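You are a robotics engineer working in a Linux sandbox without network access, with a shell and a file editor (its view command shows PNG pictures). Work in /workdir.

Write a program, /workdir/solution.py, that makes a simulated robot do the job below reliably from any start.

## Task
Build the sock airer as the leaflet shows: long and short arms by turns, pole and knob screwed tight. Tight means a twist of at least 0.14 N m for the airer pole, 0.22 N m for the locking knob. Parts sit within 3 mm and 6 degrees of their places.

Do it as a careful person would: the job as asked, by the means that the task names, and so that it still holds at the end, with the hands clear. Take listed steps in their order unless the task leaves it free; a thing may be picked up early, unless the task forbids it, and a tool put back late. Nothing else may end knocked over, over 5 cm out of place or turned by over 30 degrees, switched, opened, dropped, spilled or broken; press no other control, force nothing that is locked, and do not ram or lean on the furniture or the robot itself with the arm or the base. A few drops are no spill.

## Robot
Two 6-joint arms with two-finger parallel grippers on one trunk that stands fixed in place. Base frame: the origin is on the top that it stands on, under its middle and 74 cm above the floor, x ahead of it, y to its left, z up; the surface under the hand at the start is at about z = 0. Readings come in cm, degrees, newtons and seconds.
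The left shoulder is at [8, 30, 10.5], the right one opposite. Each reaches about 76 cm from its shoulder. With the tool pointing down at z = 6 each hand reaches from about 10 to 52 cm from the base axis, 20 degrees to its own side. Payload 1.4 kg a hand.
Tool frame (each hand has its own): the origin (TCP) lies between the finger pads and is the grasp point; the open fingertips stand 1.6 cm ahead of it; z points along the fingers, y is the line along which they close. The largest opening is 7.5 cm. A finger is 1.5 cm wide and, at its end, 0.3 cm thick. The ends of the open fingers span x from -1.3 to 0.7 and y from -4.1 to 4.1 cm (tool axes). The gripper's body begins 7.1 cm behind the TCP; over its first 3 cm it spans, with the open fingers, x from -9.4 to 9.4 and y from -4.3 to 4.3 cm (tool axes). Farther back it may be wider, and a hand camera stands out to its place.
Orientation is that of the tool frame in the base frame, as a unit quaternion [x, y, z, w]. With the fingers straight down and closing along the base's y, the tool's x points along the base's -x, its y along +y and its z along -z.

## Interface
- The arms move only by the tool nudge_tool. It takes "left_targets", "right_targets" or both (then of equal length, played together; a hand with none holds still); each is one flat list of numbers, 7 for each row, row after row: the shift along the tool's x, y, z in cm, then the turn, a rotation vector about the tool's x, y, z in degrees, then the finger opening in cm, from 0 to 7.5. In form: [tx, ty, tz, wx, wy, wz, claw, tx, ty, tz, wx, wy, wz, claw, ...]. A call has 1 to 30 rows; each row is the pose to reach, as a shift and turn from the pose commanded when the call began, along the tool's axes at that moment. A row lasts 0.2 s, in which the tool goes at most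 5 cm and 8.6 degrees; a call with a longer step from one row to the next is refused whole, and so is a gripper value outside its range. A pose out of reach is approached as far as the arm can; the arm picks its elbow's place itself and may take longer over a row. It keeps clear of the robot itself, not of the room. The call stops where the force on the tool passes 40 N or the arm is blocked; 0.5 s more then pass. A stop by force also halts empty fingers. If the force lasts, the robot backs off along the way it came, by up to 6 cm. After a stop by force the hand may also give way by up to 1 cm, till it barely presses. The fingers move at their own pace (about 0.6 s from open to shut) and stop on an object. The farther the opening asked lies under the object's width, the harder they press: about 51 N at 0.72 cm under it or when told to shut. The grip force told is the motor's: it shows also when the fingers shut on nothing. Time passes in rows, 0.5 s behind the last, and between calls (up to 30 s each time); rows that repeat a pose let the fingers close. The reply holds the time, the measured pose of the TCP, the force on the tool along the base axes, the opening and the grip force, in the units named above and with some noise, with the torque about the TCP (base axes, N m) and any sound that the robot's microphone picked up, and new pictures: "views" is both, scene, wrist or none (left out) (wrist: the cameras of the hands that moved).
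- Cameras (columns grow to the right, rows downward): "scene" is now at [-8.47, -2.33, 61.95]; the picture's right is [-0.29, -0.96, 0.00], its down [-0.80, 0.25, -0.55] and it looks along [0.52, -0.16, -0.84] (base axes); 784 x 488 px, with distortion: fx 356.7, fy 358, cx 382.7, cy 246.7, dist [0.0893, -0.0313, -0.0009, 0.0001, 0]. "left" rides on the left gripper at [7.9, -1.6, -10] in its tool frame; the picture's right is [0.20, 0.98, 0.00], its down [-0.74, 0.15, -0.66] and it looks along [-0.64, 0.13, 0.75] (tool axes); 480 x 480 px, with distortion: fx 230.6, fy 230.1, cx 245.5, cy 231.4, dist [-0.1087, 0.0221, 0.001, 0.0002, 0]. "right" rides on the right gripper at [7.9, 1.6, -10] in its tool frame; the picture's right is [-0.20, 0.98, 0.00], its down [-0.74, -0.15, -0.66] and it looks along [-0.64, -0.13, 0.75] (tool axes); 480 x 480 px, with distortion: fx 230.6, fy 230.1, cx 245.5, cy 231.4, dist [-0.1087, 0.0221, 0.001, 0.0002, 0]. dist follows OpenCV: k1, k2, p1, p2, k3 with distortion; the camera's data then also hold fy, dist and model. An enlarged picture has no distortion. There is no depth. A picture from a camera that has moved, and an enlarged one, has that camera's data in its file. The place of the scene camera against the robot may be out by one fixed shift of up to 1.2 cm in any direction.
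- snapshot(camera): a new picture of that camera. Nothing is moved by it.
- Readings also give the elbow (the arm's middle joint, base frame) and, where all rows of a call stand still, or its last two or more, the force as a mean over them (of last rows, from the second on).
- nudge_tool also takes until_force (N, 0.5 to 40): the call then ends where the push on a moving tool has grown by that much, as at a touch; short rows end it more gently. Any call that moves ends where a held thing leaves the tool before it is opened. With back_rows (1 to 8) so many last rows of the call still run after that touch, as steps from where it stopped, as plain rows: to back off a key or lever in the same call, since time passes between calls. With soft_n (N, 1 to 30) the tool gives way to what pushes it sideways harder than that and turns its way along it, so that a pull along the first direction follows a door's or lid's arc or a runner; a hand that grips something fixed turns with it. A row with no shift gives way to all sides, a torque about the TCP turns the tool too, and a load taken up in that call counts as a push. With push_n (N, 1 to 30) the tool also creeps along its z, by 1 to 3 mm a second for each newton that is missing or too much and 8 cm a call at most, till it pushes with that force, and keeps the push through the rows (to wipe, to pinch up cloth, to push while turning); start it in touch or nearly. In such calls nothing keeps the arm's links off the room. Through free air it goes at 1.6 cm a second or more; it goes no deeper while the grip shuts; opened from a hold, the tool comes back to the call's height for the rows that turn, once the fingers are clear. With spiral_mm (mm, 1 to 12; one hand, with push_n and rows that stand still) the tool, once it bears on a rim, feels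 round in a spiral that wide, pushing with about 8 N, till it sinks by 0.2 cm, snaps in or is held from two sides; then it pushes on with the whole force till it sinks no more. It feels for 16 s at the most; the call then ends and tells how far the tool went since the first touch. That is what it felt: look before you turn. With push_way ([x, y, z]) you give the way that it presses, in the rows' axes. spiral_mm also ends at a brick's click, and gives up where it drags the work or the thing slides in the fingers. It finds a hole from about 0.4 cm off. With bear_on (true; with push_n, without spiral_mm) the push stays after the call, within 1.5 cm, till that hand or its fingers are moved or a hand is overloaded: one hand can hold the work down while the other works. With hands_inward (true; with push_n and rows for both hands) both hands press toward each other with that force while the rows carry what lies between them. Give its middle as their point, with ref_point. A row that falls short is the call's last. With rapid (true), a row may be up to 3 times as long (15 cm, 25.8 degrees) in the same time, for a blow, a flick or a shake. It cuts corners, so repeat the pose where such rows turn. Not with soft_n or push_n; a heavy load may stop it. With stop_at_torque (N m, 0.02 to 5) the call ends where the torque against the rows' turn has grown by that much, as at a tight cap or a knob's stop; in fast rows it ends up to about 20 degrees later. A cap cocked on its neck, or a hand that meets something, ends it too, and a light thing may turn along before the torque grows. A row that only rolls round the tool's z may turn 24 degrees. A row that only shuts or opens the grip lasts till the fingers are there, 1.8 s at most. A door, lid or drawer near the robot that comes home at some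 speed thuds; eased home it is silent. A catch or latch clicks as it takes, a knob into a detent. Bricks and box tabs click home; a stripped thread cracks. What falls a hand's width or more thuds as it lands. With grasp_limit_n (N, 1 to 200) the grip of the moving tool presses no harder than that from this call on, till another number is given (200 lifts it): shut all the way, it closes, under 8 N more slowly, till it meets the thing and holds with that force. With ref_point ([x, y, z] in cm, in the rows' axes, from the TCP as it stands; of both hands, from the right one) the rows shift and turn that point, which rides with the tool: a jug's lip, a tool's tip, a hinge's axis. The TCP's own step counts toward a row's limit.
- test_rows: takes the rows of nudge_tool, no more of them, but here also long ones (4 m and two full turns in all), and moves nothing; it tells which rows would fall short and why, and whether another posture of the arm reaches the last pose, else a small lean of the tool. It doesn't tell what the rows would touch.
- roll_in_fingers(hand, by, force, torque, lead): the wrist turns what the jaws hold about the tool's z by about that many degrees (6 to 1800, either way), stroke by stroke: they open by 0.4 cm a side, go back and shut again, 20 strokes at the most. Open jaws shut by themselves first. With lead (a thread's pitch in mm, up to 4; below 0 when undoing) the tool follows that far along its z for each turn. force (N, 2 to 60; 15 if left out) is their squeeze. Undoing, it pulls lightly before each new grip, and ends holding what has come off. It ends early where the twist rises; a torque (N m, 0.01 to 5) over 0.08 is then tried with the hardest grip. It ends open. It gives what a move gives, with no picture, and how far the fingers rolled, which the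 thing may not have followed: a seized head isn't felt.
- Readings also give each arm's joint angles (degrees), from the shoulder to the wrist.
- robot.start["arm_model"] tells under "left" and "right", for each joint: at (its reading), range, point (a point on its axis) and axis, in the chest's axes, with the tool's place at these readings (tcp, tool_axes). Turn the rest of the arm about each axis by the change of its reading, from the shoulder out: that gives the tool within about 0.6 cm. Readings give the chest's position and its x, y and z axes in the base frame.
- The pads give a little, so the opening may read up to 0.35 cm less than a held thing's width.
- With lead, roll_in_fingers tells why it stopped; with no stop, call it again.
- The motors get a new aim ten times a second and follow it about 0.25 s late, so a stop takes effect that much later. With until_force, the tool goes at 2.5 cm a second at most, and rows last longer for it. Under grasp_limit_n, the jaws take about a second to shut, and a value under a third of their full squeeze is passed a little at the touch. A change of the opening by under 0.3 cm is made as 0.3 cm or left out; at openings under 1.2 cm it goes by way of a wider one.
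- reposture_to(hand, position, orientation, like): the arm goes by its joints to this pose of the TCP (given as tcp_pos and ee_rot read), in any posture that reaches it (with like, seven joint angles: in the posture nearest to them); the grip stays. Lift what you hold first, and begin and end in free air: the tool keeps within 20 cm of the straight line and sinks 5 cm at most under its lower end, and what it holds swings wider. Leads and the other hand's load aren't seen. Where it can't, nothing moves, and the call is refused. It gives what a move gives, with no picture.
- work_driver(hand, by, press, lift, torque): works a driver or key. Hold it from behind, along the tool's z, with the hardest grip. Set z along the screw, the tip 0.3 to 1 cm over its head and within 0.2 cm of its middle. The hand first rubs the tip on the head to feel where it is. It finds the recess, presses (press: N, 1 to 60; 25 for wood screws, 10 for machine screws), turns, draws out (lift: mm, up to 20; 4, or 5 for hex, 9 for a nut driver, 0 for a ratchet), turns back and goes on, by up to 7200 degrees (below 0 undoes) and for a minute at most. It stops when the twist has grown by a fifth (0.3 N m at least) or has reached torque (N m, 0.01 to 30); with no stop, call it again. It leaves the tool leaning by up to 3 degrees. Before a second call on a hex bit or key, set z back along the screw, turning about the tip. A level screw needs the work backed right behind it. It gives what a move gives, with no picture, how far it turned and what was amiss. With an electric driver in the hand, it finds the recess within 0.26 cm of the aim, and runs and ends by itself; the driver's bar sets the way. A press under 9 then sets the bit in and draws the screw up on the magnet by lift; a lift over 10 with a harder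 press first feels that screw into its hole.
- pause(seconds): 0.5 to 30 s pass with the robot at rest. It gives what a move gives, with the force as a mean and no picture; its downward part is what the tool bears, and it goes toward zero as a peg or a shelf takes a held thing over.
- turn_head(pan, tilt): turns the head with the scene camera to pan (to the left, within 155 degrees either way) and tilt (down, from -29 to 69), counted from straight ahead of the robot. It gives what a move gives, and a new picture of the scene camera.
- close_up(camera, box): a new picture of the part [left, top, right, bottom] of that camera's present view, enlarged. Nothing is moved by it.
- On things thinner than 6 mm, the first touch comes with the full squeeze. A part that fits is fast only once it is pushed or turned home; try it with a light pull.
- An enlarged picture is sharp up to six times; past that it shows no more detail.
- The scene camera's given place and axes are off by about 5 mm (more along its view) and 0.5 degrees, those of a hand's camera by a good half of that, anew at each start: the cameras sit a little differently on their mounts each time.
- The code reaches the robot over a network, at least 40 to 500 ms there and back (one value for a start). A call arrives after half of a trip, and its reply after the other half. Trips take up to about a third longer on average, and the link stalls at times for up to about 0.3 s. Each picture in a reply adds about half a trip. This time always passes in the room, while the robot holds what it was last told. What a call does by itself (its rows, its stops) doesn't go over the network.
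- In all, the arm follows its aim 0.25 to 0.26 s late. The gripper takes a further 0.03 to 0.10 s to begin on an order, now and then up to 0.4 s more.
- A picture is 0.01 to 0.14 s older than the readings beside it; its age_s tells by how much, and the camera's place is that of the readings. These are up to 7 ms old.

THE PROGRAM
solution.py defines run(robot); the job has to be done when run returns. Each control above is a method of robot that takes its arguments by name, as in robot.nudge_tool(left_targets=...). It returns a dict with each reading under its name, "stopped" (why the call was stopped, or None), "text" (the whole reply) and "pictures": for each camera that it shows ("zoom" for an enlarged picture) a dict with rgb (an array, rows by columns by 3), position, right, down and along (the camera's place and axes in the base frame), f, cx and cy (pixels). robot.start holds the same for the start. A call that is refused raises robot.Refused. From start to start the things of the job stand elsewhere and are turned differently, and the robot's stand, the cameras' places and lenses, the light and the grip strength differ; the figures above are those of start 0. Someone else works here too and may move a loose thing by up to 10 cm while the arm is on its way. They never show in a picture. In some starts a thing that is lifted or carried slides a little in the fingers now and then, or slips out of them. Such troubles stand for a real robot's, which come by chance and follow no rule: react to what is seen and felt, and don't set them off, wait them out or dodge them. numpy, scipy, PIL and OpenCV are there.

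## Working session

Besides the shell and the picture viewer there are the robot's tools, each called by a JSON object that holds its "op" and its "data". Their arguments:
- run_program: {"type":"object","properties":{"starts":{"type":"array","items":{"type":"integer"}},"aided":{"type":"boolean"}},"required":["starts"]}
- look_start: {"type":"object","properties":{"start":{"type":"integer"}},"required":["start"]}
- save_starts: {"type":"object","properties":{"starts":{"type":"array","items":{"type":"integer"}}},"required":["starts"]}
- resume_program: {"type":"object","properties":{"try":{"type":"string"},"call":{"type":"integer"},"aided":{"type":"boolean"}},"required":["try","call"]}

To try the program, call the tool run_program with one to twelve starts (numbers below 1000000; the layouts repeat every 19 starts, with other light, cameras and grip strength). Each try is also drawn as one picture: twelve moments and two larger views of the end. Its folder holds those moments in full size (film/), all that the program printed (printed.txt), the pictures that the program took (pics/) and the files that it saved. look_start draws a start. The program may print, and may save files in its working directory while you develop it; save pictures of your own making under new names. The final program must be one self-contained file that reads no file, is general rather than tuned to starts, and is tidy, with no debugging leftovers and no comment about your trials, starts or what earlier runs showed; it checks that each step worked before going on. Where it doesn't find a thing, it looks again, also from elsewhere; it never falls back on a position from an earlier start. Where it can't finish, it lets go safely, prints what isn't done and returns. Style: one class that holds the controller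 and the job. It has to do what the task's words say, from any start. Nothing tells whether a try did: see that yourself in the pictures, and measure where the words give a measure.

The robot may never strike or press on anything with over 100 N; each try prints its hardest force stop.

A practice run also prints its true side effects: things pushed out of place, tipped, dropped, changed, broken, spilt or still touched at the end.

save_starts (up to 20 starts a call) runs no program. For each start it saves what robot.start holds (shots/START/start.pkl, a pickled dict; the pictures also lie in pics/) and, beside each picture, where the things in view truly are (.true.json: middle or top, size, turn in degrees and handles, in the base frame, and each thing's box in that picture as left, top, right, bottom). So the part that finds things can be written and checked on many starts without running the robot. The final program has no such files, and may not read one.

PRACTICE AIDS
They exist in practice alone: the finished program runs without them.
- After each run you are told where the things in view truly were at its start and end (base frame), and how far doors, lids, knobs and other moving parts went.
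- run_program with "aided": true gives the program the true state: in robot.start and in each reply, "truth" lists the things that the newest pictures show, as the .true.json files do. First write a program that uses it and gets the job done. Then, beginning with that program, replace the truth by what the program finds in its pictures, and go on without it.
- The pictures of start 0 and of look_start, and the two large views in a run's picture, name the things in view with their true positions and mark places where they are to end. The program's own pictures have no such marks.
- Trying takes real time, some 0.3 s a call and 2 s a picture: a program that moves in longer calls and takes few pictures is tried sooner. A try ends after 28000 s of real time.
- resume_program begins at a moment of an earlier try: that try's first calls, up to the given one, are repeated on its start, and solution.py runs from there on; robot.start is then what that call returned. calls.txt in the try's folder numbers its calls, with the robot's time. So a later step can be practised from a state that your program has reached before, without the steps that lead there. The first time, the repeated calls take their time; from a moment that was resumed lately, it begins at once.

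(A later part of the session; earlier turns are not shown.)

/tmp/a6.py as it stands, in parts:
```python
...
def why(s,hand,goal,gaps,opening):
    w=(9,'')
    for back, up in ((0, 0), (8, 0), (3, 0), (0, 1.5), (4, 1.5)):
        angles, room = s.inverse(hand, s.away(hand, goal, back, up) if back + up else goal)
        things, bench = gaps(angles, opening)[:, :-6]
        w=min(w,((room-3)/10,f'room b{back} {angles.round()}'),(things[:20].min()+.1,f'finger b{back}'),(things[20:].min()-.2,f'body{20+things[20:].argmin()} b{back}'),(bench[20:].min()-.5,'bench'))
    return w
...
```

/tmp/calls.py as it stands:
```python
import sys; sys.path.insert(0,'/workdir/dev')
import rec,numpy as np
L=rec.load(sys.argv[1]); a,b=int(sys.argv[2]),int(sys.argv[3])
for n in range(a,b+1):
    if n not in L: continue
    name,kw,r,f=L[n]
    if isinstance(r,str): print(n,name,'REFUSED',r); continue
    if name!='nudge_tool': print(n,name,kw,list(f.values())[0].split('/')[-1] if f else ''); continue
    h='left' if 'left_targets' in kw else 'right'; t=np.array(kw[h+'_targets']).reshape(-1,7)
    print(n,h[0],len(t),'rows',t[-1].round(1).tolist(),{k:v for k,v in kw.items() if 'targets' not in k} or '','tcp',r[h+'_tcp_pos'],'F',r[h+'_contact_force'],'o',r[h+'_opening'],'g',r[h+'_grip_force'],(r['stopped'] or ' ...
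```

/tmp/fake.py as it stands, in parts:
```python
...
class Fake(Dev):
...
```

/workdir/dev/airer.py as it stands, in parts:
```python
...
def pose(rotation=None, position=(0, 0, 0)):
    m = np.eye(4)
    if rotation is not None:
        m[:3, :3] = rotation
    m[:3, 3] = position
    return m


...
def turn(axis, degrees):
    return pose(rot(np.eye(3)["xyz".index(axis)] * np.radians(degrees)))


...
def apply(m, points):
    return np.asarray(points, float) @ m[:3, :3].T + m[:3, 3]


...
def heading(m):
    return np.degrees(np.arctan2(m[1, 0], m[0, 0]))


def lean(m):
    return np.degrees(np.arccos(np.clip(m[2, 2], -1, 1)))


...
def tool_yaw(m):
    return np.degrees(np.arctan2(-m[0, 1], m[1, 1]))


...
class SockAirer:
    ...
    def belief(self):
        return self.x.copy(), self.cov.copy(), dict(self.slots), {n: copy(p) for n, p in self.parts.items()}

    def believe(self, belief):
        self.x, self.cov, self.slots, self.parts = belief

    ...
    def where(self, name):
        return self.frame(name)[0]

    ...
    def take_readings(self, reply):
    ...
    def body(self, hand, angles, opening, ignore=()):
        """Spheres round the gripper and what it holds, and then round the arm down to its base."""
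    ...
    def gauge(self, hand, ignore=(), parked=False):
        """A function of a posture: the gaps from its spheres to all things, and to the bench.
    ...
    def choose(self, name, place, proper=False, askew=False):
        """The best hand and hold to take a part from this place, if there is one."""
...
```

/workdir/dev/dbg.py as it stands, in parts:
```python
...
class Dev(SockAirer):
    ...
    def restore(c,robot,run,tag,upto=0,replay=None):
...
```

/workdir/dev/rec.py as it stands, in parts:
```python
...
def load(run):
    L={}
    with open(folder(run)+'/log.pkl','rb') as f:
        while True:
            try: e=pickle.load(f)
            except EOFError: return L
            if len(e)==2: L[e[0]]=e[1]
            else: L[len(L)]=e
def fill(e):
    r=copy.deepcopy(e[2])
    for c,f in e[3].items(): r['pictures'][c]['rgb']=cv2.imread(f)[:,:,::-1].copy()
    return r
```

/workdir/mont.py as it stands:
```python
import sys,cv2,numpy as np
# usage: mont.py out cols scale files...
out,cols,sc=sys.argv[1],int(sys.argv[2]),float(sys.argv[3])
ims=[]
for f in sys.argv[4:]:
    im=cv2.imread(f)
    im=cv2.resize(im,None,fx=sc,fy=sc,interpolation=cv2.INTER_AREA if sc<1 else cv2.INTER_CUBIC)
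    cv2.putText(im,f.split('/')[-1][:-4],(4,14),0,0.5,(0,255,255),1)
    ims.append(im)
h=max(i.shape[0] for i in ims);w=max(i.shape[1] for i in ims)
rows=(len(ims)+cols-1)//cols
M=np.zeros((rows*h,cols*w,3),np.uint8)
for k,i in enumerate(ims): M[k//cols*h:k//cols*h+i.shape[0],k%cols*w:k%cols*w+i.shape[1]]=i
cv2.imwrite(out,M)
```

View /tmp/m.png

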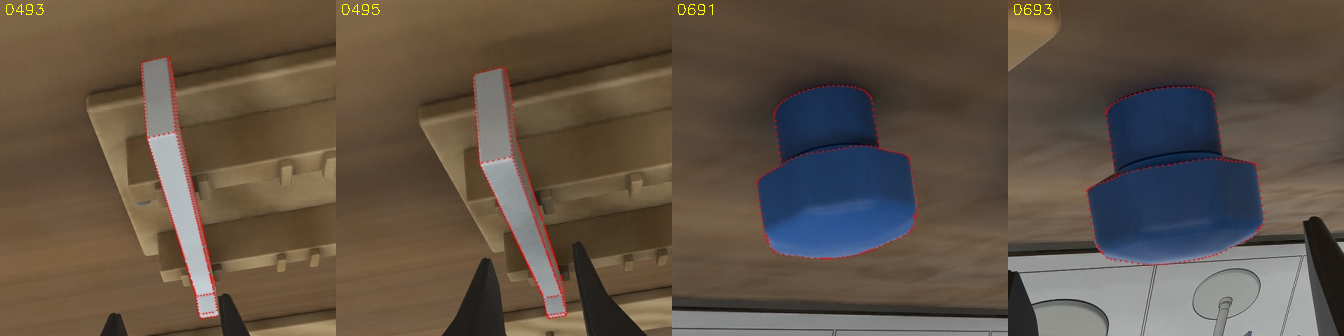

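```bash
cd /workdir; python - <<'E'
import json,glob,numpy as np
for k in range(19):
    T=json.load(open(glob.glob(f'shots/{k}/pics/*scene.true.json')[0]))['things']
    o=[]
    for kind in('long','short'):
        a=sorted([(t['centre'][1],t['centre'][0]) for t in T if t['name'].startswith(kind)]); x=np.array([b for _,b in a])
        o.append(f"{kind} y{np.mean([y for y,_ in a]):.1f} x{x.mean():.1f} {np.round(x-x.mean(),1)}")
    kn=[t for t in T if 'knob' in t['name']]; ft=[t for t in T if 'foot' in t['name']]; po=[t for t in T if 'pole' in t['name']]
    print(k,*o,'knob',kn[0]['centre'] if kn else None, kn[0]['tilt'] if kn else None,'pole',po[0]['centre'][:2],'foot',ft[0]['centre'][:2])
E
ls shots | tr '\n' ' '; grep -h "missed" runs/02[0-4]_*/printed.txt runs/03*/printed.txt | sort | uniq -c
```

```text
0 long y11.0 x29.4 [0. 0. 0. 0.] short y-47.0 x27.6 [0. 0. 0. 0.] knob [38.8, -34.1, 1.6] 0 pole [47.5, -55.5] foot [33.0, -18.0]
1 long y11.0 x29.4 [0. 0. 0. 0.] short y-47.0 x27.6 [0. 0. 0. 0.] knob [43.0, -31.9, 1.6] 0 pole [47.5, -55.5] foot [33.0, -18.0]
2 long y11.0 x29.4 [0. 0. 0. 0.] short y-47.0 x27.6 [0. 0. 0. 0.] knob [50.9, -43.9, 2.6] 0 pole [47.5, -55.5] foot [33.0, -18.0]
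3 long y11.0 x29.4 [0. 0. 0. 0.] short y-47.0 x27.6 [0. 0. 0. 0.] knob [52.7, -41.3, 1.6] 0 pole [47.5, -55.5] foot [33.0, -18.0]
4 long y11.0 x29.4 [0. 0. 0. 0.] short y-47.0 x27.6 [0. 0. 0. 0.] knob [50.1, -38.3, 2.6] 0 pole [47.5, -55.5] foot [33.0, -18.0]
5 long y6.0 x24.4 [0. 0. 0. 0.] short y-52.0 x22.6 [0. 0. 0. 0.] knob [33.1, -43.2, 1.6] 0 pole [42.5, -60.5] foot [28.0, -23.0]
6 long y11.0 x29.4 [0. 0. 0. 0.] short y-47.0 x27.6 [0. 0. 0. 0.] knob [47.5, -44.4, 2.6] 0 pole [47.5, -55.5] foot [33.0, -18.0]
7 long y11.0 x29.4 [0. 0. 0. 0.] short y-47.0 x27.6 [0. 0. 0. 0.] knob [46.6, -35.0, 1.6] 0 pole [47.5, -55.5] foot [33.0, -18.0]
8 long y1.0 x29.4 [0. 0. 0. 0.] short y-57.0 x27.6 [0. 0. 0. 0.] knob [50.8, -60.4, 2.6] 0 pole [47.5, -65.5] foot [33.0, -28.0]
9 long y1.0 x29.4 [0. 0. 0. 0.] short y-57.0 x27.6 [0. 0. 0. 0.] knob [38.5, -54.9, 1.6] 0 pole [47.5, -65.5] foot [33.0, -28.0]
10 long y11.0 x29.4 [0. 0. 0. 0.] short y-47.0 x27.6 [0. 0. 0. 0.] knob [50.5, -44.1, 2.6] 0 pole [47.5, -55.5] foot [33.0, -18.0]
11 long y11.0 x29.4 [0. 0. 0. 0.] short y-47.0 x27.6 [0. 0. 0. 0.] knob [45.4, -42.3, 2.6] 0 pole [47.5, -55.5] foot [33.0, -18.0]
12 long y6.0 x24.4 [0. 0. 0. 0.] short y-52.0 x22.6 [0. 0. 0. 0.] knob [33.6, -39.7, 1.6] 0 pole [42.5, -60.5] foot [28.0, -23.0]
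13 long y11.0 x29.4 [0. 0. 0. 0.] short y-47.0 x27.6 [0. 0. 0. 0.] knob [34.0, -43.5, 1.5] 68 pole [47.5, -55.5] foot [33.0, -18.0]
14 long y11.0 x29.4 [0. 0. 0. 0.] short y-47.0 x27.6 [0. 0. 0. 0.] knob [39.0, -34.8, 1.6] 0 pole [47.5, -55.5] foot [33.0, -18.0]
15 long y6.0 x24.4 [0. 0. 0. 0.] short y-52.0 x22.6 [0. 0. 0. 0.] knob [35.4, -39.0, 1.6] 0 pole [42.5, -60.5] foot [28.0, -23.0]
16 long y1.0 x29.4 [0. 0. 0. 0.] short y-57.0 x27.6 [0. 0. 0. 0.] knob [38.8, -40.6, 1.6] 0 pole [47.5, -65.5] foot [33.0, -28.0]
17 long y1.0 x29.4 [0. 0. 0. 0.] short y-57.0 x27.6 [0. 0. 0. 0.] knob [49.1, -48.7, 2.6] 0 pole [47.5, -65.5] foot [33.0, -28.0]
18 long y11.0 x29.4 [0. 0. 0. 0.] short y-47.0 x27.6 [0. 0. 0. 0.] knob [49.9, -30.8, 1.6] 180 pole [47.5, -55.5] foot [33.0, -18.0]
0 1 10 11 12 13 14 15 16 17 18 2 3 4 5 6 7 8 9       1 Setback: the left hand missed the cover.
      5 Setback: the left hand missed the long 2.
      1 Setback: the left hand missed the short 4.
      5 Setback: the right hand missed the cover.
     10 Setback: the right hand missed the knob.
      1 Setback: the right hand missed the long 3.
      1 Setback: the right hand missed the short 1.
      4 Setback: the right hand missed the short 2.
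```

```bash
cd /workdir; cat > /tmp/b1.py <<'E'
import sys; sys.path.insert(0,'/tmp')
from a6 import *
import glob
for run in [r.split('/')[-1] for n in (16,111,130,168) for r in glob.glob(f'/workdir/runs/0[23]*_start{n}')]:
    try: s=Fake.restore(None,run,'knob')
    except Exception as e: print(run,'no'); continue
    print(run,'rack',s.where('rack short')[:3,3].round(2),round(heading(s.where('rack short')),1),'knob',s.where('knob')[:3,3].round(2),'foot',s.where('foot')[:3,3].round(2))
    for d in (0,22,45,67):
        b=s.belief(); s.parts['hub'].pose=s.parts['hub'].pose@turn('z',-d)
        P=s.where('knob'); c=s.choose('knob',P)
        if c: h,hold=c; print('   ',d,h,hold.proper,round(180-lean(hold.pose)),round(tool_yaw(P@hold.pose)),why(s,h,P@hold.approach,s.gauge(h,['knob'],parked=True),hold.gape))
        s.believe(b)
E
python /tmp/b1.py 2>&1 | cut -c1-200; grep -h -A3 "pick knob" runs/02[13]_start{111,130}/dev.txt | cut -c1-170
```

```text
021_start111 rack [ 22.95 -56.44   0.  ] 0.2 knob [ 21.18 -41.12  -0.01] foot [ 33.27 -27.47   0.01]
    0 right True 36 10 (np.float64(1.384729481826622), 'room b8 [-72. -30. 135.  71.  53. -75.]')
    22 right True 36 10 (np.float64(1.384729481826622), 'room b8 [-72. -30. 135.  71.  53. -75.]')
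    45 right True 40 10 (np.float64(0.9063883508453736), 'body22 b0')
    67 right True 36 10 (np.float64(1.384729481826622), 'room b8 [-72. -30. 135.  71.  53. -75.]')
023_start130 rack [ 23.93 -56.48   0.  ] 0.6 knob [ 40.03 -40.11  -0.05] foot [ 34.08 -27.51   0.01]
    0 right False 50 48 (np.float64(0.30823238315579554), 'body29 b0')
    22 right True 40 48 (np.float64(0.9107640742863661), 'body21 b4')
    45 right False 30 -117 (np.float64(0.8764966120180262), 'room b8 [-44.  25.  90.  76.  61.  76.]')
    67 right True 36 48 (np.float64(1.005312131395524), 'body25 b8')
035_start168 rack [ 21.59 -57.58   0.  ] -0.2 knob [ 38.37 -41.13  -0.02] foot [ 32.51 -28.54   0.01]
    0 right False 50 47 (np.float64(0.2960835890202193), 'body29 b0')
    22 right True 40 47 (np.float64(0.7977524643686864), 'body21 b0')
    45 right False 30 -118 (np.float64(0.9399359848952258), 'room b8 [-45.  24.  91.  76.  60.  76.]')
    67 right True 36 47 (np.float64(0.9152178198106558), 'body22 b0')
-- pick knob right from None mid [ 39.2 -40.    1.6] lean 0 low 0.1 x [0.95 0.3  0.  ] hold [-0.3 -0.3  3. ] tilt 30 
[496] fit right x5.7 knob:1.00 sur 2.1
[498] fit right x4.9 knob:1.00 sur 3.2
[500] at knob right dev [-0.05 -0.06  0.12] [0.3 0.2 0.4] sd 0.06 F[-4.2, 3.8, 0.0] Tz -0.05 o5.89 g0.2 
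--
-- pick knob right from None mid [ 21.  -41.    1.6] lean 0 low 0.0 x [ 0.34  0.94 -0.  ] hold [-0.1  0.6  2.9] tilt 40 proper
[511] fit right x5.6 knob:0.99 sur 3.3
[513] fit right x5.7 knob:0.99 sur 0.5
[516] at knob right dev [-0.58 -0.03 -8.81] [-1.5  2.8  5.6] sd 0.04 F[1.0, -0.8, 1.2] Tz -0.05 o5.89 g0.2 
--
-- pick knob right from None mid [ 21.2 -41.1   1.6] lean 0 low -0.0 x [0.34 0.94 0.  ] hold [-0.1  0.6  2.9] tilt 40 proper
[529] fit right x5.6 knob:0.99 sur 1.2
[531] fit right x5.6 knob:0.96 sur 3.6
[534] at knob right dev [-0.12 -0.93 -8.48] [1.5 1.  3.2] sd 0.04 F[-0.3, -1.1, 1.6] Tz -0.07 o5.92 g0.0 
--
-- pick knob right from None mid [ 21.2 -41.1   1.5] lean 0 low -0.0 x [0.34 0.94 0.  ] hold [-0.1  0.6  2.9] tilt 40 proper
[547] fit right x5.6 knob:0.98 sur 1.1
[549] fit right x5.6 knob:0.99 sur 0.6
[552] at knob right dev [-0.27 -0.76 -8.57] [1.1 1.1 2.5] sd 0.04 F[-0.2, -1.9, 1.4] Tz -0.03 o5.96 g0.0 
--
-- pick knob right from None mid [ 21.2 -41.1   1.5] lean 0 low -0.0 x [0.34 0.94 0.  ] hold [-0.1  0.6  2.9] tilt 40 proper
[565] fit right x5.6 knob:0.99 sur 1.2
[567] fit right x5.6 knob:0.98 sur 4.3
[570] at knob right dev [-0.16 -0.9  -8.41] [1.4 0.9 3.4] sd 0.04 F[0.6, 1.1, 0.8] Tz -0.04 o6.01 g0.0 
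--
-- pick knob right from None mid [ 21.2 -41.1   1.5] lean 0 low -0.0 x [0.34 0.94 0.  ] hold [-0.1  0.6  2.9] tilt 40 proper
[583] fit right x5.6 knob:0.99 sur 1.5
[585] fit right x5.6 knob:0.96 sur 1.2
[588] at knob right dev [-0.23 -0.73 -8.25] [0.5 0.6 2.4] sd 0.04 F[0.6, 0.6, 0.4] Tz -0.01 o6.01 g0.1 
--
-- pick knob right from None mid [ 21.2 -41.1   1.5] lean 0 low -0.0 x [0.34 0.94 0.  ] hold [-0.1  0.6  2.9] tilt 40 proper
[601] fit right x5.6 knob:1.00 sur 0.9
[603] fit right x5.6 knob:0.98 sur 0.8
[606] at knob right dev [-0.19 -0.92 -8.28] [0.6 1.  2.2] sd 0.04 F[-1.2, -1.7, 1.0] Tz 0.02 o5.98 g0.1 
--
-- pick knob right from None mid [ 21.2 -41.1   1.5] lean 0 low -0.0 x [0.34 0.94 0.  ] hold [-0.1  0.6  2.9] tilt 40 proper
[619] fit right x5.6 knob:0.99 sur 0.9
[621] fit right x5.6 knob:0.99 sur 0.4
[624] at knob right dev [-0.19 -0.81 -8.46] [1.3 1.  2.8] sd 0.04 F[-0.8, -1.4, 1.8] Tz -0.06 o5.98 g0.0 
--
-- pick knob right from None mid [ 21.2 -41.1   1.5] lean 0 low -0.0 x [0.34 0.94 0.  ] hold [-0.1  0.6  2.9] tilt 40 proper
[637] fit right x5.6 knob:0.99 sur 0.8
[639] fit right x5.6 knob:1.00 sur 0.4
[642] at knob right dev [-0.1  -0.84 -8.19] [0.6 0.9 1.4] sd 0.04 F[-1.7, -1.4, 1.6] Tz -0.04 o6.01 g0.1 
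--
-- pick knob right from None mid [ 21.2 -41.1   1.5] lean 0 low -0.0 x [0.34 0.94 0.  ] hold [-0.1  0.6  2.9] tilt 40 proper
[655] fit right x5.6 knob:0.99 sur 0.7
[657] fit right x5.6 knob:0.99 sur 1.2
[660] at knob right dev [-0.2  -0.74 -8.36] [0.7 1.2 2.5] sd 0.04 F[-1.0, -1.5, 1.5] Tz 0.0 o6.0 g0.0 
--
-- pick knob right from None mid [ 21.2 -41.1   1.5] lean 0 low -0.0 x [0.34 0.94 0.  ] hold [-0.1  0.6  2.9] tilt 40 proper
[673] fit right x5.6 knob:0.99 sur 0.7
[675] fit right x5.6 knob:0.93 sur 2.0
[678] at knob right dev [-0.26 -0.86 -8.66] [1.3 0.8 2.9] sd 0.04 F[-1.5, -2.1, 1.0] Tz -0.02 o5.98 g0.1 
--
-- pick knob right from None mid [ 40.  -40.1   1.5] lean 0 low -0.1 x [ 0.95  0.3  -0.01] hold [-0.6 -0.3  2.8] tilt 50 
[441] fit right x5.7 knob:0.96 sur 1.4
[443] fit right x4.7 knob:0.81 sur 2.5
[446] at knob right dev [-0.23 -0.01  0.1 ] [-0.4 -0.9 -0.1] sd 0.07 F[-2.1, 3.0, -0.4] Tz -0.03 o5.05 g0.1 
--
-- pick knob right from None mid [ 41.1 -53.6   1.6] lean 0 low 0.0 x [ 0.42 -0.91  0.  ] hold [-0.5 -0.3  2.9] tilt 40 proper
[458] fit right x5.7 knob:0.98 sur 2.0
[460] fit right x4.8 knob:0.96 sur 1.3
[461] at knob right dev [-0.1  -0.05  0.02] [0.1 0.1 0.2] sd 0.06 F[-4.7, 3.2, 0.3] Tz 0.11 o5.99 g0.0 
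```

```bash
cd /workdir; ls runs/035_start168 | grep -v ck_ | tr '\n' ' '; ls runs/035_start168/film | tr '\n' ' '; cat > /tmp/b2.py <<'E'
import sys; sys.path.insert(0,'/workdir/dev')
from dbg import *
run='035_start168'; s=Dev.restore(None,run,'rec696'); L=rec.load(run)
for c in (692,694,695,696):
    s.take_readings(rec.fill(L[c])); cam=s.where('right camera'); R=inv(s.where('rack short'))
    print(c,'camera in rack frame',apply(R,cam[:3,3]).round(1),'sphere',apply(R,s.body('right',s.arms['right'].angles,5)[29,:3]).round(1),s.now['right_contact_force'],s.now['right_wrist_torque'],'tcp',apply(R,s.where('right')[:3,3]).round(1))
E
python /tmp/b2.py
```

```text
calls.txt dev.txt film.png img log.pkl ov printed.txt solution.py 692 camera in rack frame [4.8 6.  4.9] sphere [4.6 5.6 5.1] [2.3, -4.4, 0.1] [0.03, 0.01, 0.03] tcp [14.8 14.2  4.6]
694 camera in rack frame [5.4 6.8 3.9] sphere [5.3 6.4 4.2] [-3.6, -2.6, 15.2] [-1.37, 1.56, 0.41] tcp [15.6 14.7  2.5]
695 camera in rack frame [5.4 7.  3.6] sphere [5.2 6.6 3.9] [-4.3, -7.5, 26.4] [-2.56, 2.76, 0.61] tcp [15.5 14.9  2.2]
696 camera in rack frame [4.8 6.4 4. ] sphere [4.7 6.1 4.2] [-1.5, 1.2, 11.6] [-1.14, 1.35, 0.19] tcp [15.  14.3  1.8]ls: cannot access 'runs/035_start168/film': No such file or directory
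```

```bash
cd /workdir/runs/035_start169; grep -E "^(--|!!|==|PRINT|   TRUE|   missing)|\] (at|shut|held|down) " dev.txt | grep -v -E "None$" | grep -v "checkpoint rec" | cut -c1-160 | sed -n 1,42p; n=$(grep -n "passed its limit" calls.txt | head -1 | cut -c1-80); echo $n
```

```text
== checkpoint pole call 18 t=9.3
-- pick pole right from None mid [ 47.2 -65.4  10.4] lean 0 low 1.0 x [ 1. -0. -0.] hold [ 0.  0. 12.] tilt 35 proper
[24] at pole right dev [ 0.04 -0.03 -0.04] [ 0.  -0.  -0.4] sd 0.22 F[-8.3, 7.5, -3.5] Tz -0.02 o6.49 g0.0 
[25] shut pole right dev [ 0.02 -0.03  0.12] [-0.   0.1 -0.3] sd 0.23 F[-6.1, 4.5, 0.7] Tz -0.04 o2.4 g31.9 
[27] held pole right dev [0.01 0.06 0.16] [ 0.1 -0.1 -0.3] sd 0.11 F[-3.1, 2.2, -3.8] Tz 0.03 o2.4 g32.0 
!! INJECT drop pole mid [ 44.8 -50.   17.4] lean 5 low 7.9 x [ 0.81  0.58 -0.07]
PRINT Setback: injected drop.
== RECOVER injected drop
-- turn_over long 4 scene 0.82 -> 0.82 mid [29.3 -5.7  3. ] lean 3 low 1.1 x [ 1. -0.  0.]
-- turn_over short 1 scene 0.00 -> 0.63 mid [ 26.1 -53.9   4.9] lean 179 low 3.0 x [ 1.   -0.01 -0.01]
-- turn_over cover scene 0.84 -> 0.84 mid [ 16.  -11.1   0.6] lean 0 low -0.1 x [ 1. -0.  0.]
-- turn_over pole scene 0.89 -> 0.89 mid [ 39.4 -50.3   2.2] lean 107 low -0.8 x [-0.29 -0.03 -0.96]
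-- identify pole scene: mid [ 39.4 -50.3   2.2] lean 107 low -0.8 x [-0.29 -0.03 -0.96]
   TRUE short airer arm [18.4, -50.8, 0.9] 4.0 90 [0.0, 1.8]
   TRUE airer pole [33.8, -50.4, 3.9] -79.0 73 [-0.5, 8.2]
   missing [] done 0
== checkpoint pole call 54 t=53.4
-- pick pole right from None mid [ 39.4 -50.3   2.2] lean 107 low -0.8 x [-0.29 -0.03 -0.96] hold [-0.8  0.5 12. ] tilt 90 
[62] at pole right dev [ 0.38 -0.31 -0.5 ] [ 0.   0.2 -0.3] sd 0.14 F[7.4, 2.6, 8.1] Tz 0.0 o4.06 g0.0 
[63] shut pole right dev [ 0.25 -0.41 -0.22] [0.3 0.2 0.8] sd 0.14 F[-6.4, 1.8, 1.7] Tz 0.0 o2.45 g32.1 
[67] held pole right dev [ 0.16  0.06 -0.3 ] [ 0.3  1.7 -0.4] sd 0.11 F[1.6, -1.4, -2.6] Tz 0.02 o2.45 g32.0 
[71] held pole right dev [ 0.34  0.08 -0.38] [ 0.3 -1.5  0.1] sd 0.11 F[3.1, 2.7, 14.2] Tz -0.15 o2.43 g31.1 
PRINT Setback: the right arm was stopped in row 13 (right hand): the force on the tool passed its limit at 40 N (the readings are from after the stop); the comm
== RECOVER the right arm was stopped in row 13 (right hand): the force on the tool passed its limit at 40 N (the readings are from after the stop); the commande
-- put_away right pole
[78] down pole at [ 36.83 -54.9    1.47] sd 0.65 F[0.1, -1.3, 0.4] Tz 0.0 o2.4 g29.8 
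-- turn_over long 4 scene 0.77 -> 0.85 mid [29.3 -5.5  3.1] lean 3 low 1.2 x [ 1. -0.  0.]
-- turn_over short 1 scene 0.64 -> 0.64 mid [ 26.  -53.9   4.9] lean 179 low 2.9 x [ 1.   -0.02 -0.02]
-- turn_over cover scene 0.84 -> 0.84 mid [ 16.  -11.1   0.5] lean 0 low -0.1 x [ 1.   -0.    0.01]
-- turn_over pole scene 0.96 -> 0.96 mid [ 38.4 -51.3   1.2] lean 90 low -0.0 x [ 0.  0. -1.]
-- identify pole scene: mid [ 38.4 -51.3   1.2] lean 90 low -0.0 x [ 0.  0. -1.]
   TRUE short airer arm [18.4, -50.8, 0.9] 4.0 90 [0.0, 1.8]
   TRUE airer pole [38.4, -51.4, 1.3] -6.0 90 [-0.1, 2.6]
   missing [] done 0
== checkpoint pole call 100 t=123.0
-- pick pole right from None mid [ 38.4 -51.3   1.2] lean 90 low -0.0 x [ 0.  0. -1.] hold [-0.9  0.  12. ] tilt 90 
[105] at pole right dev [-0.02  0.   -0.11] [ 0.1 -0.1  0. ] sd 0.14 F[-0.8, 1.4, 1.9] Tz 0.06 o4.2 g0.1 
[106] shut pole right dev [-0.04 -0.05  0.03] [0.3 0.1 0.2] sd 0.14 F[-4.5, 3.1, -0.3] Tz -0.01 o2.41 g32.5 
[108] held pole right dev [0.03 0.08 0.03] [ 0.3  0.2 -0.4] sd 0.11 F[0.7, 0.1, -2.6] Tz -0.05 o2.41 g32.0 
[110] held pole right dev [0.05 0.09 0.  ] [ 0.3  0.3 -0.2] sd 0.11 F[2.5, -2.7, -1.8] Tz -0.06 o2.41 g32.3 
[112] down pole at [ 41.18 -41.06   0.18] sd 0.25 F[-1.5, 0.9, -0.7] Tz -0.06 o2.41 g32.2 
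-- stand right pole True
```

```bash
cd /workdir/runs/035_start174; grep -B9 -A3 "PRINT Setback: the right hand missed" dev.txt | cut -c1-180; grep -E "^!!" dev.txt | cut -c1-120
```

```text
   TRUE short airer arm [34.6, -43.4, 2.4] 161.0 90 [0.0, 4.9]
   missing [] done 6
== checkpoint short 1 call 411 t=593.6
-- pick short 1 right from None mid [ 34.6 -43.5   0.4] lean 90 low -0.0 x [ 1.   -0.06  0.  ] hold [ 7.8  1.4 -0.6] tilt 90 
[414] fit right x2.3 short1:0.18 sur 4.5
[415] fit right x1.9 short1:0.68 sur 3.8
[417] fit right x1.8 short1:0.40 sur 1.3
[418] fit right x1.7 short1:0.66 sur 3.5
[421] at short 1 right dev [ 1.4   0.05 -1.4 ] [0.5 4.1 0.4] sd 0.38 F[-12.5, -1.4, 21.1] Tz -0.12 o3.0 g0.1 
PRINT Setback: the right hand missed the short 1.
== RECOVER the right hand missed the short 1
== checkpoint rec422 call 422 t=627.8
[428] fit scene x6.0 foot:0.97 sur 0.2
!! INJECT drop hub mid [42.4  6.2 16. ] lean 1 low 14.4 x [ 1.   -0.09  0.02]
!! INJECT drop long 2 mid [35.1  5.3 14.5] lean 9 low 13.5 x [ 0.93  0.34 -0.15]
!! INJECT drop short 1 mid [ 38.2 -28.6  26.4] lean 20 low 23.1 x [0.81 0.5  0.3 ]
```

```bash
cd /workdir/runs/035_start169; python /tmp/calls.py 035_start169 63 73 | cut -c1-200; sed -n '/\[63\] shut/,/RECOVER/p' dev.txt | cut -c1-150; ls ov | awk -F'[._]' '$1>=64 && $1<=73' | tr '\n' ' '; cd ../035_start174;  sed -n '/INJECT drop short 1/,/checkpoint short 1 call 411/p' dev.txt | grep -i "short *1\|TRUE" | cut -c1-170; ls ov | awk -F'[._]' '$1>=408 && $1<=419' | tr '\n' ' '
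```

```text
63 r 1 rows [0, 0, 0, 0, 0, 0, 0] {'grasp_limit_n': 40} tcp [41.94, -50.58, 2.64] F [-6.4, 1.8, 1.7] o 2.45 g 32.1 
64 r 7 rows [0.8, -0.6, -5.2, 3.2, -5.3, 4.6, 0.0]  tcp [42.93, -48.21, 6.55] F [1.6, -1.4, -2.6] o 2.45 g 32.0 
65 close_up {'camera': 'right', 'box': [60, 0, 295, 304]} 0065_zoom.png
66 close_up {'camera': 'right', 'box': [26, 0, 308, 315]} 0066_zoom.png
67 close_up {'camera': 'right', 'box': [0, 0, 364, 335]} 0067_zoom.png
68 r 20 rows [13.1, -0.6, -5.7, -32.1, -97.1, 21.8, 0.0]  tcp [31.29, -44.98, 16.5] F [3.1, 2.7, 14.2] o 2.43 g 31.1 
69 close_up {'camera': 'right', 'box': [72, 0, 294, 304]} 0069_zoom.png
70 close_up {'camera': 'right', 'box': [39, 0, 308, 315]} 0070_zoom.png
71 close_up {'camera': 'right', 'box': [0, 0, 364, 335]} 0071_zoom.png
72 close_up {'camera': 'scene', 'box': [463, 139, 594, 220]} 0072_zoom.png
73 r 13 rows [4.8, 1.3, 3.6, 1.9, -0.3, 9.6, 0.0]  tcp [35.37, -44.78, 15.22] F [1.7, 1.3, 16.4] o 2.4 g 29.7 stopped in row 13 (right hand): the force on the tool passed its limit at 40 N (the readin
[63] shut pole right dev [ 0.25 -0.41 -0.22] [0.3 0.2 0.8] sd 0.14 F[-6.4, 1.8, 1.7] Tz 0.0 o2.45 g32.1 
[65] fit right x1.4 pole:0.64 sur 2.8
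[66] fit right x1.3 pole:0.67 sur 1.2
[67] fit right x1.1 pole:0.70 sur 0.9
[67] held pole right dev [ 0.16  0.06 -0.3 ] [ 0.3  1.7 -0.4] sd 0.11 F[1.6, -1.4, -2.6] Tz 0.02 o2.45 g32.0 
[69] fit right x1.4 pole:0.68 sur 5.7
[70] fit right x1.3 pole:0.69 sur 1.4
[71] fit right x1.1 pole:0.72 sur 0.6
[71] held pole right dev [ 0.34  0.08 -0.38] [ 0.3 -1.5  0.1] sd 0.11 F[3.1, 2.7, 14.2] Tz -0.15 o2.43 g31.1 
[72] fit scene x6.1 pole:0.43 sur 1.4
PRINT Setback: the right arm was stopped in row 13 (right hand): the force on the tool passed its limit at 40 N (the readings are from after the stop)
== RECOVER the right arm was stopped in row 13 (right hand): the force on the tool passed its limit at 40 N (the readings are from after the stop); th
0065.jpg 0066.jpg 0067.jpg 0069.jpg 0070.jpg 0071.jpg 0072.jpg !! INJECT drop short 1 mid [ 38.2 -28.6  26.4] lean 20 low 23.1 x [0.81 0.5  0.3 ]
[401] fit scene x6.1 short1:0.25 sur 1.5
[402] fit scene x6.1 short1:0.29 sur 4.7
[403] fit scene x6.1 short1:0.37 sur 4.9
[410] fit scene x6.0 short1:41.60 sur 4.0
[410] fit scene x6.0 short1:0.67 sur 0.0
-- turn_over short 1 scene 0.67 -> 0.67 mid [ 34.6 -43.5   0.4] lean 90 low -0.0 x [ 1.   -0.06  0.  ]
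-- identify short 1 scene: mid [ 34.6 -43.5   0.4] lean 90 low -0.0 x [ 1.   -0.06  0.  ]
   TRUE short airer arm [34.6, -43.4, 2.4] 161.0 90 [0.0, 4.9]
== checkpoint short 1 call 411 t=593.6
0408.jpg 0410.jpg 0410_1.jpg 0414.jpg 0415.jpg 0417.jpg 0418.jpg 
```

```bash
cd /workdir/runs; python /workdir/mont.py /tmp/m.png 3 0.75 035_start169/ov/0067.jpg 035_start169/ov/0071.jpg 035_start169/ov/0072.jpg 035_start174/ov/0410_1.jpg 035_start174/ov/0415.jpg 035_start174/ov/0418.jpg
```

```text
(no output)
```

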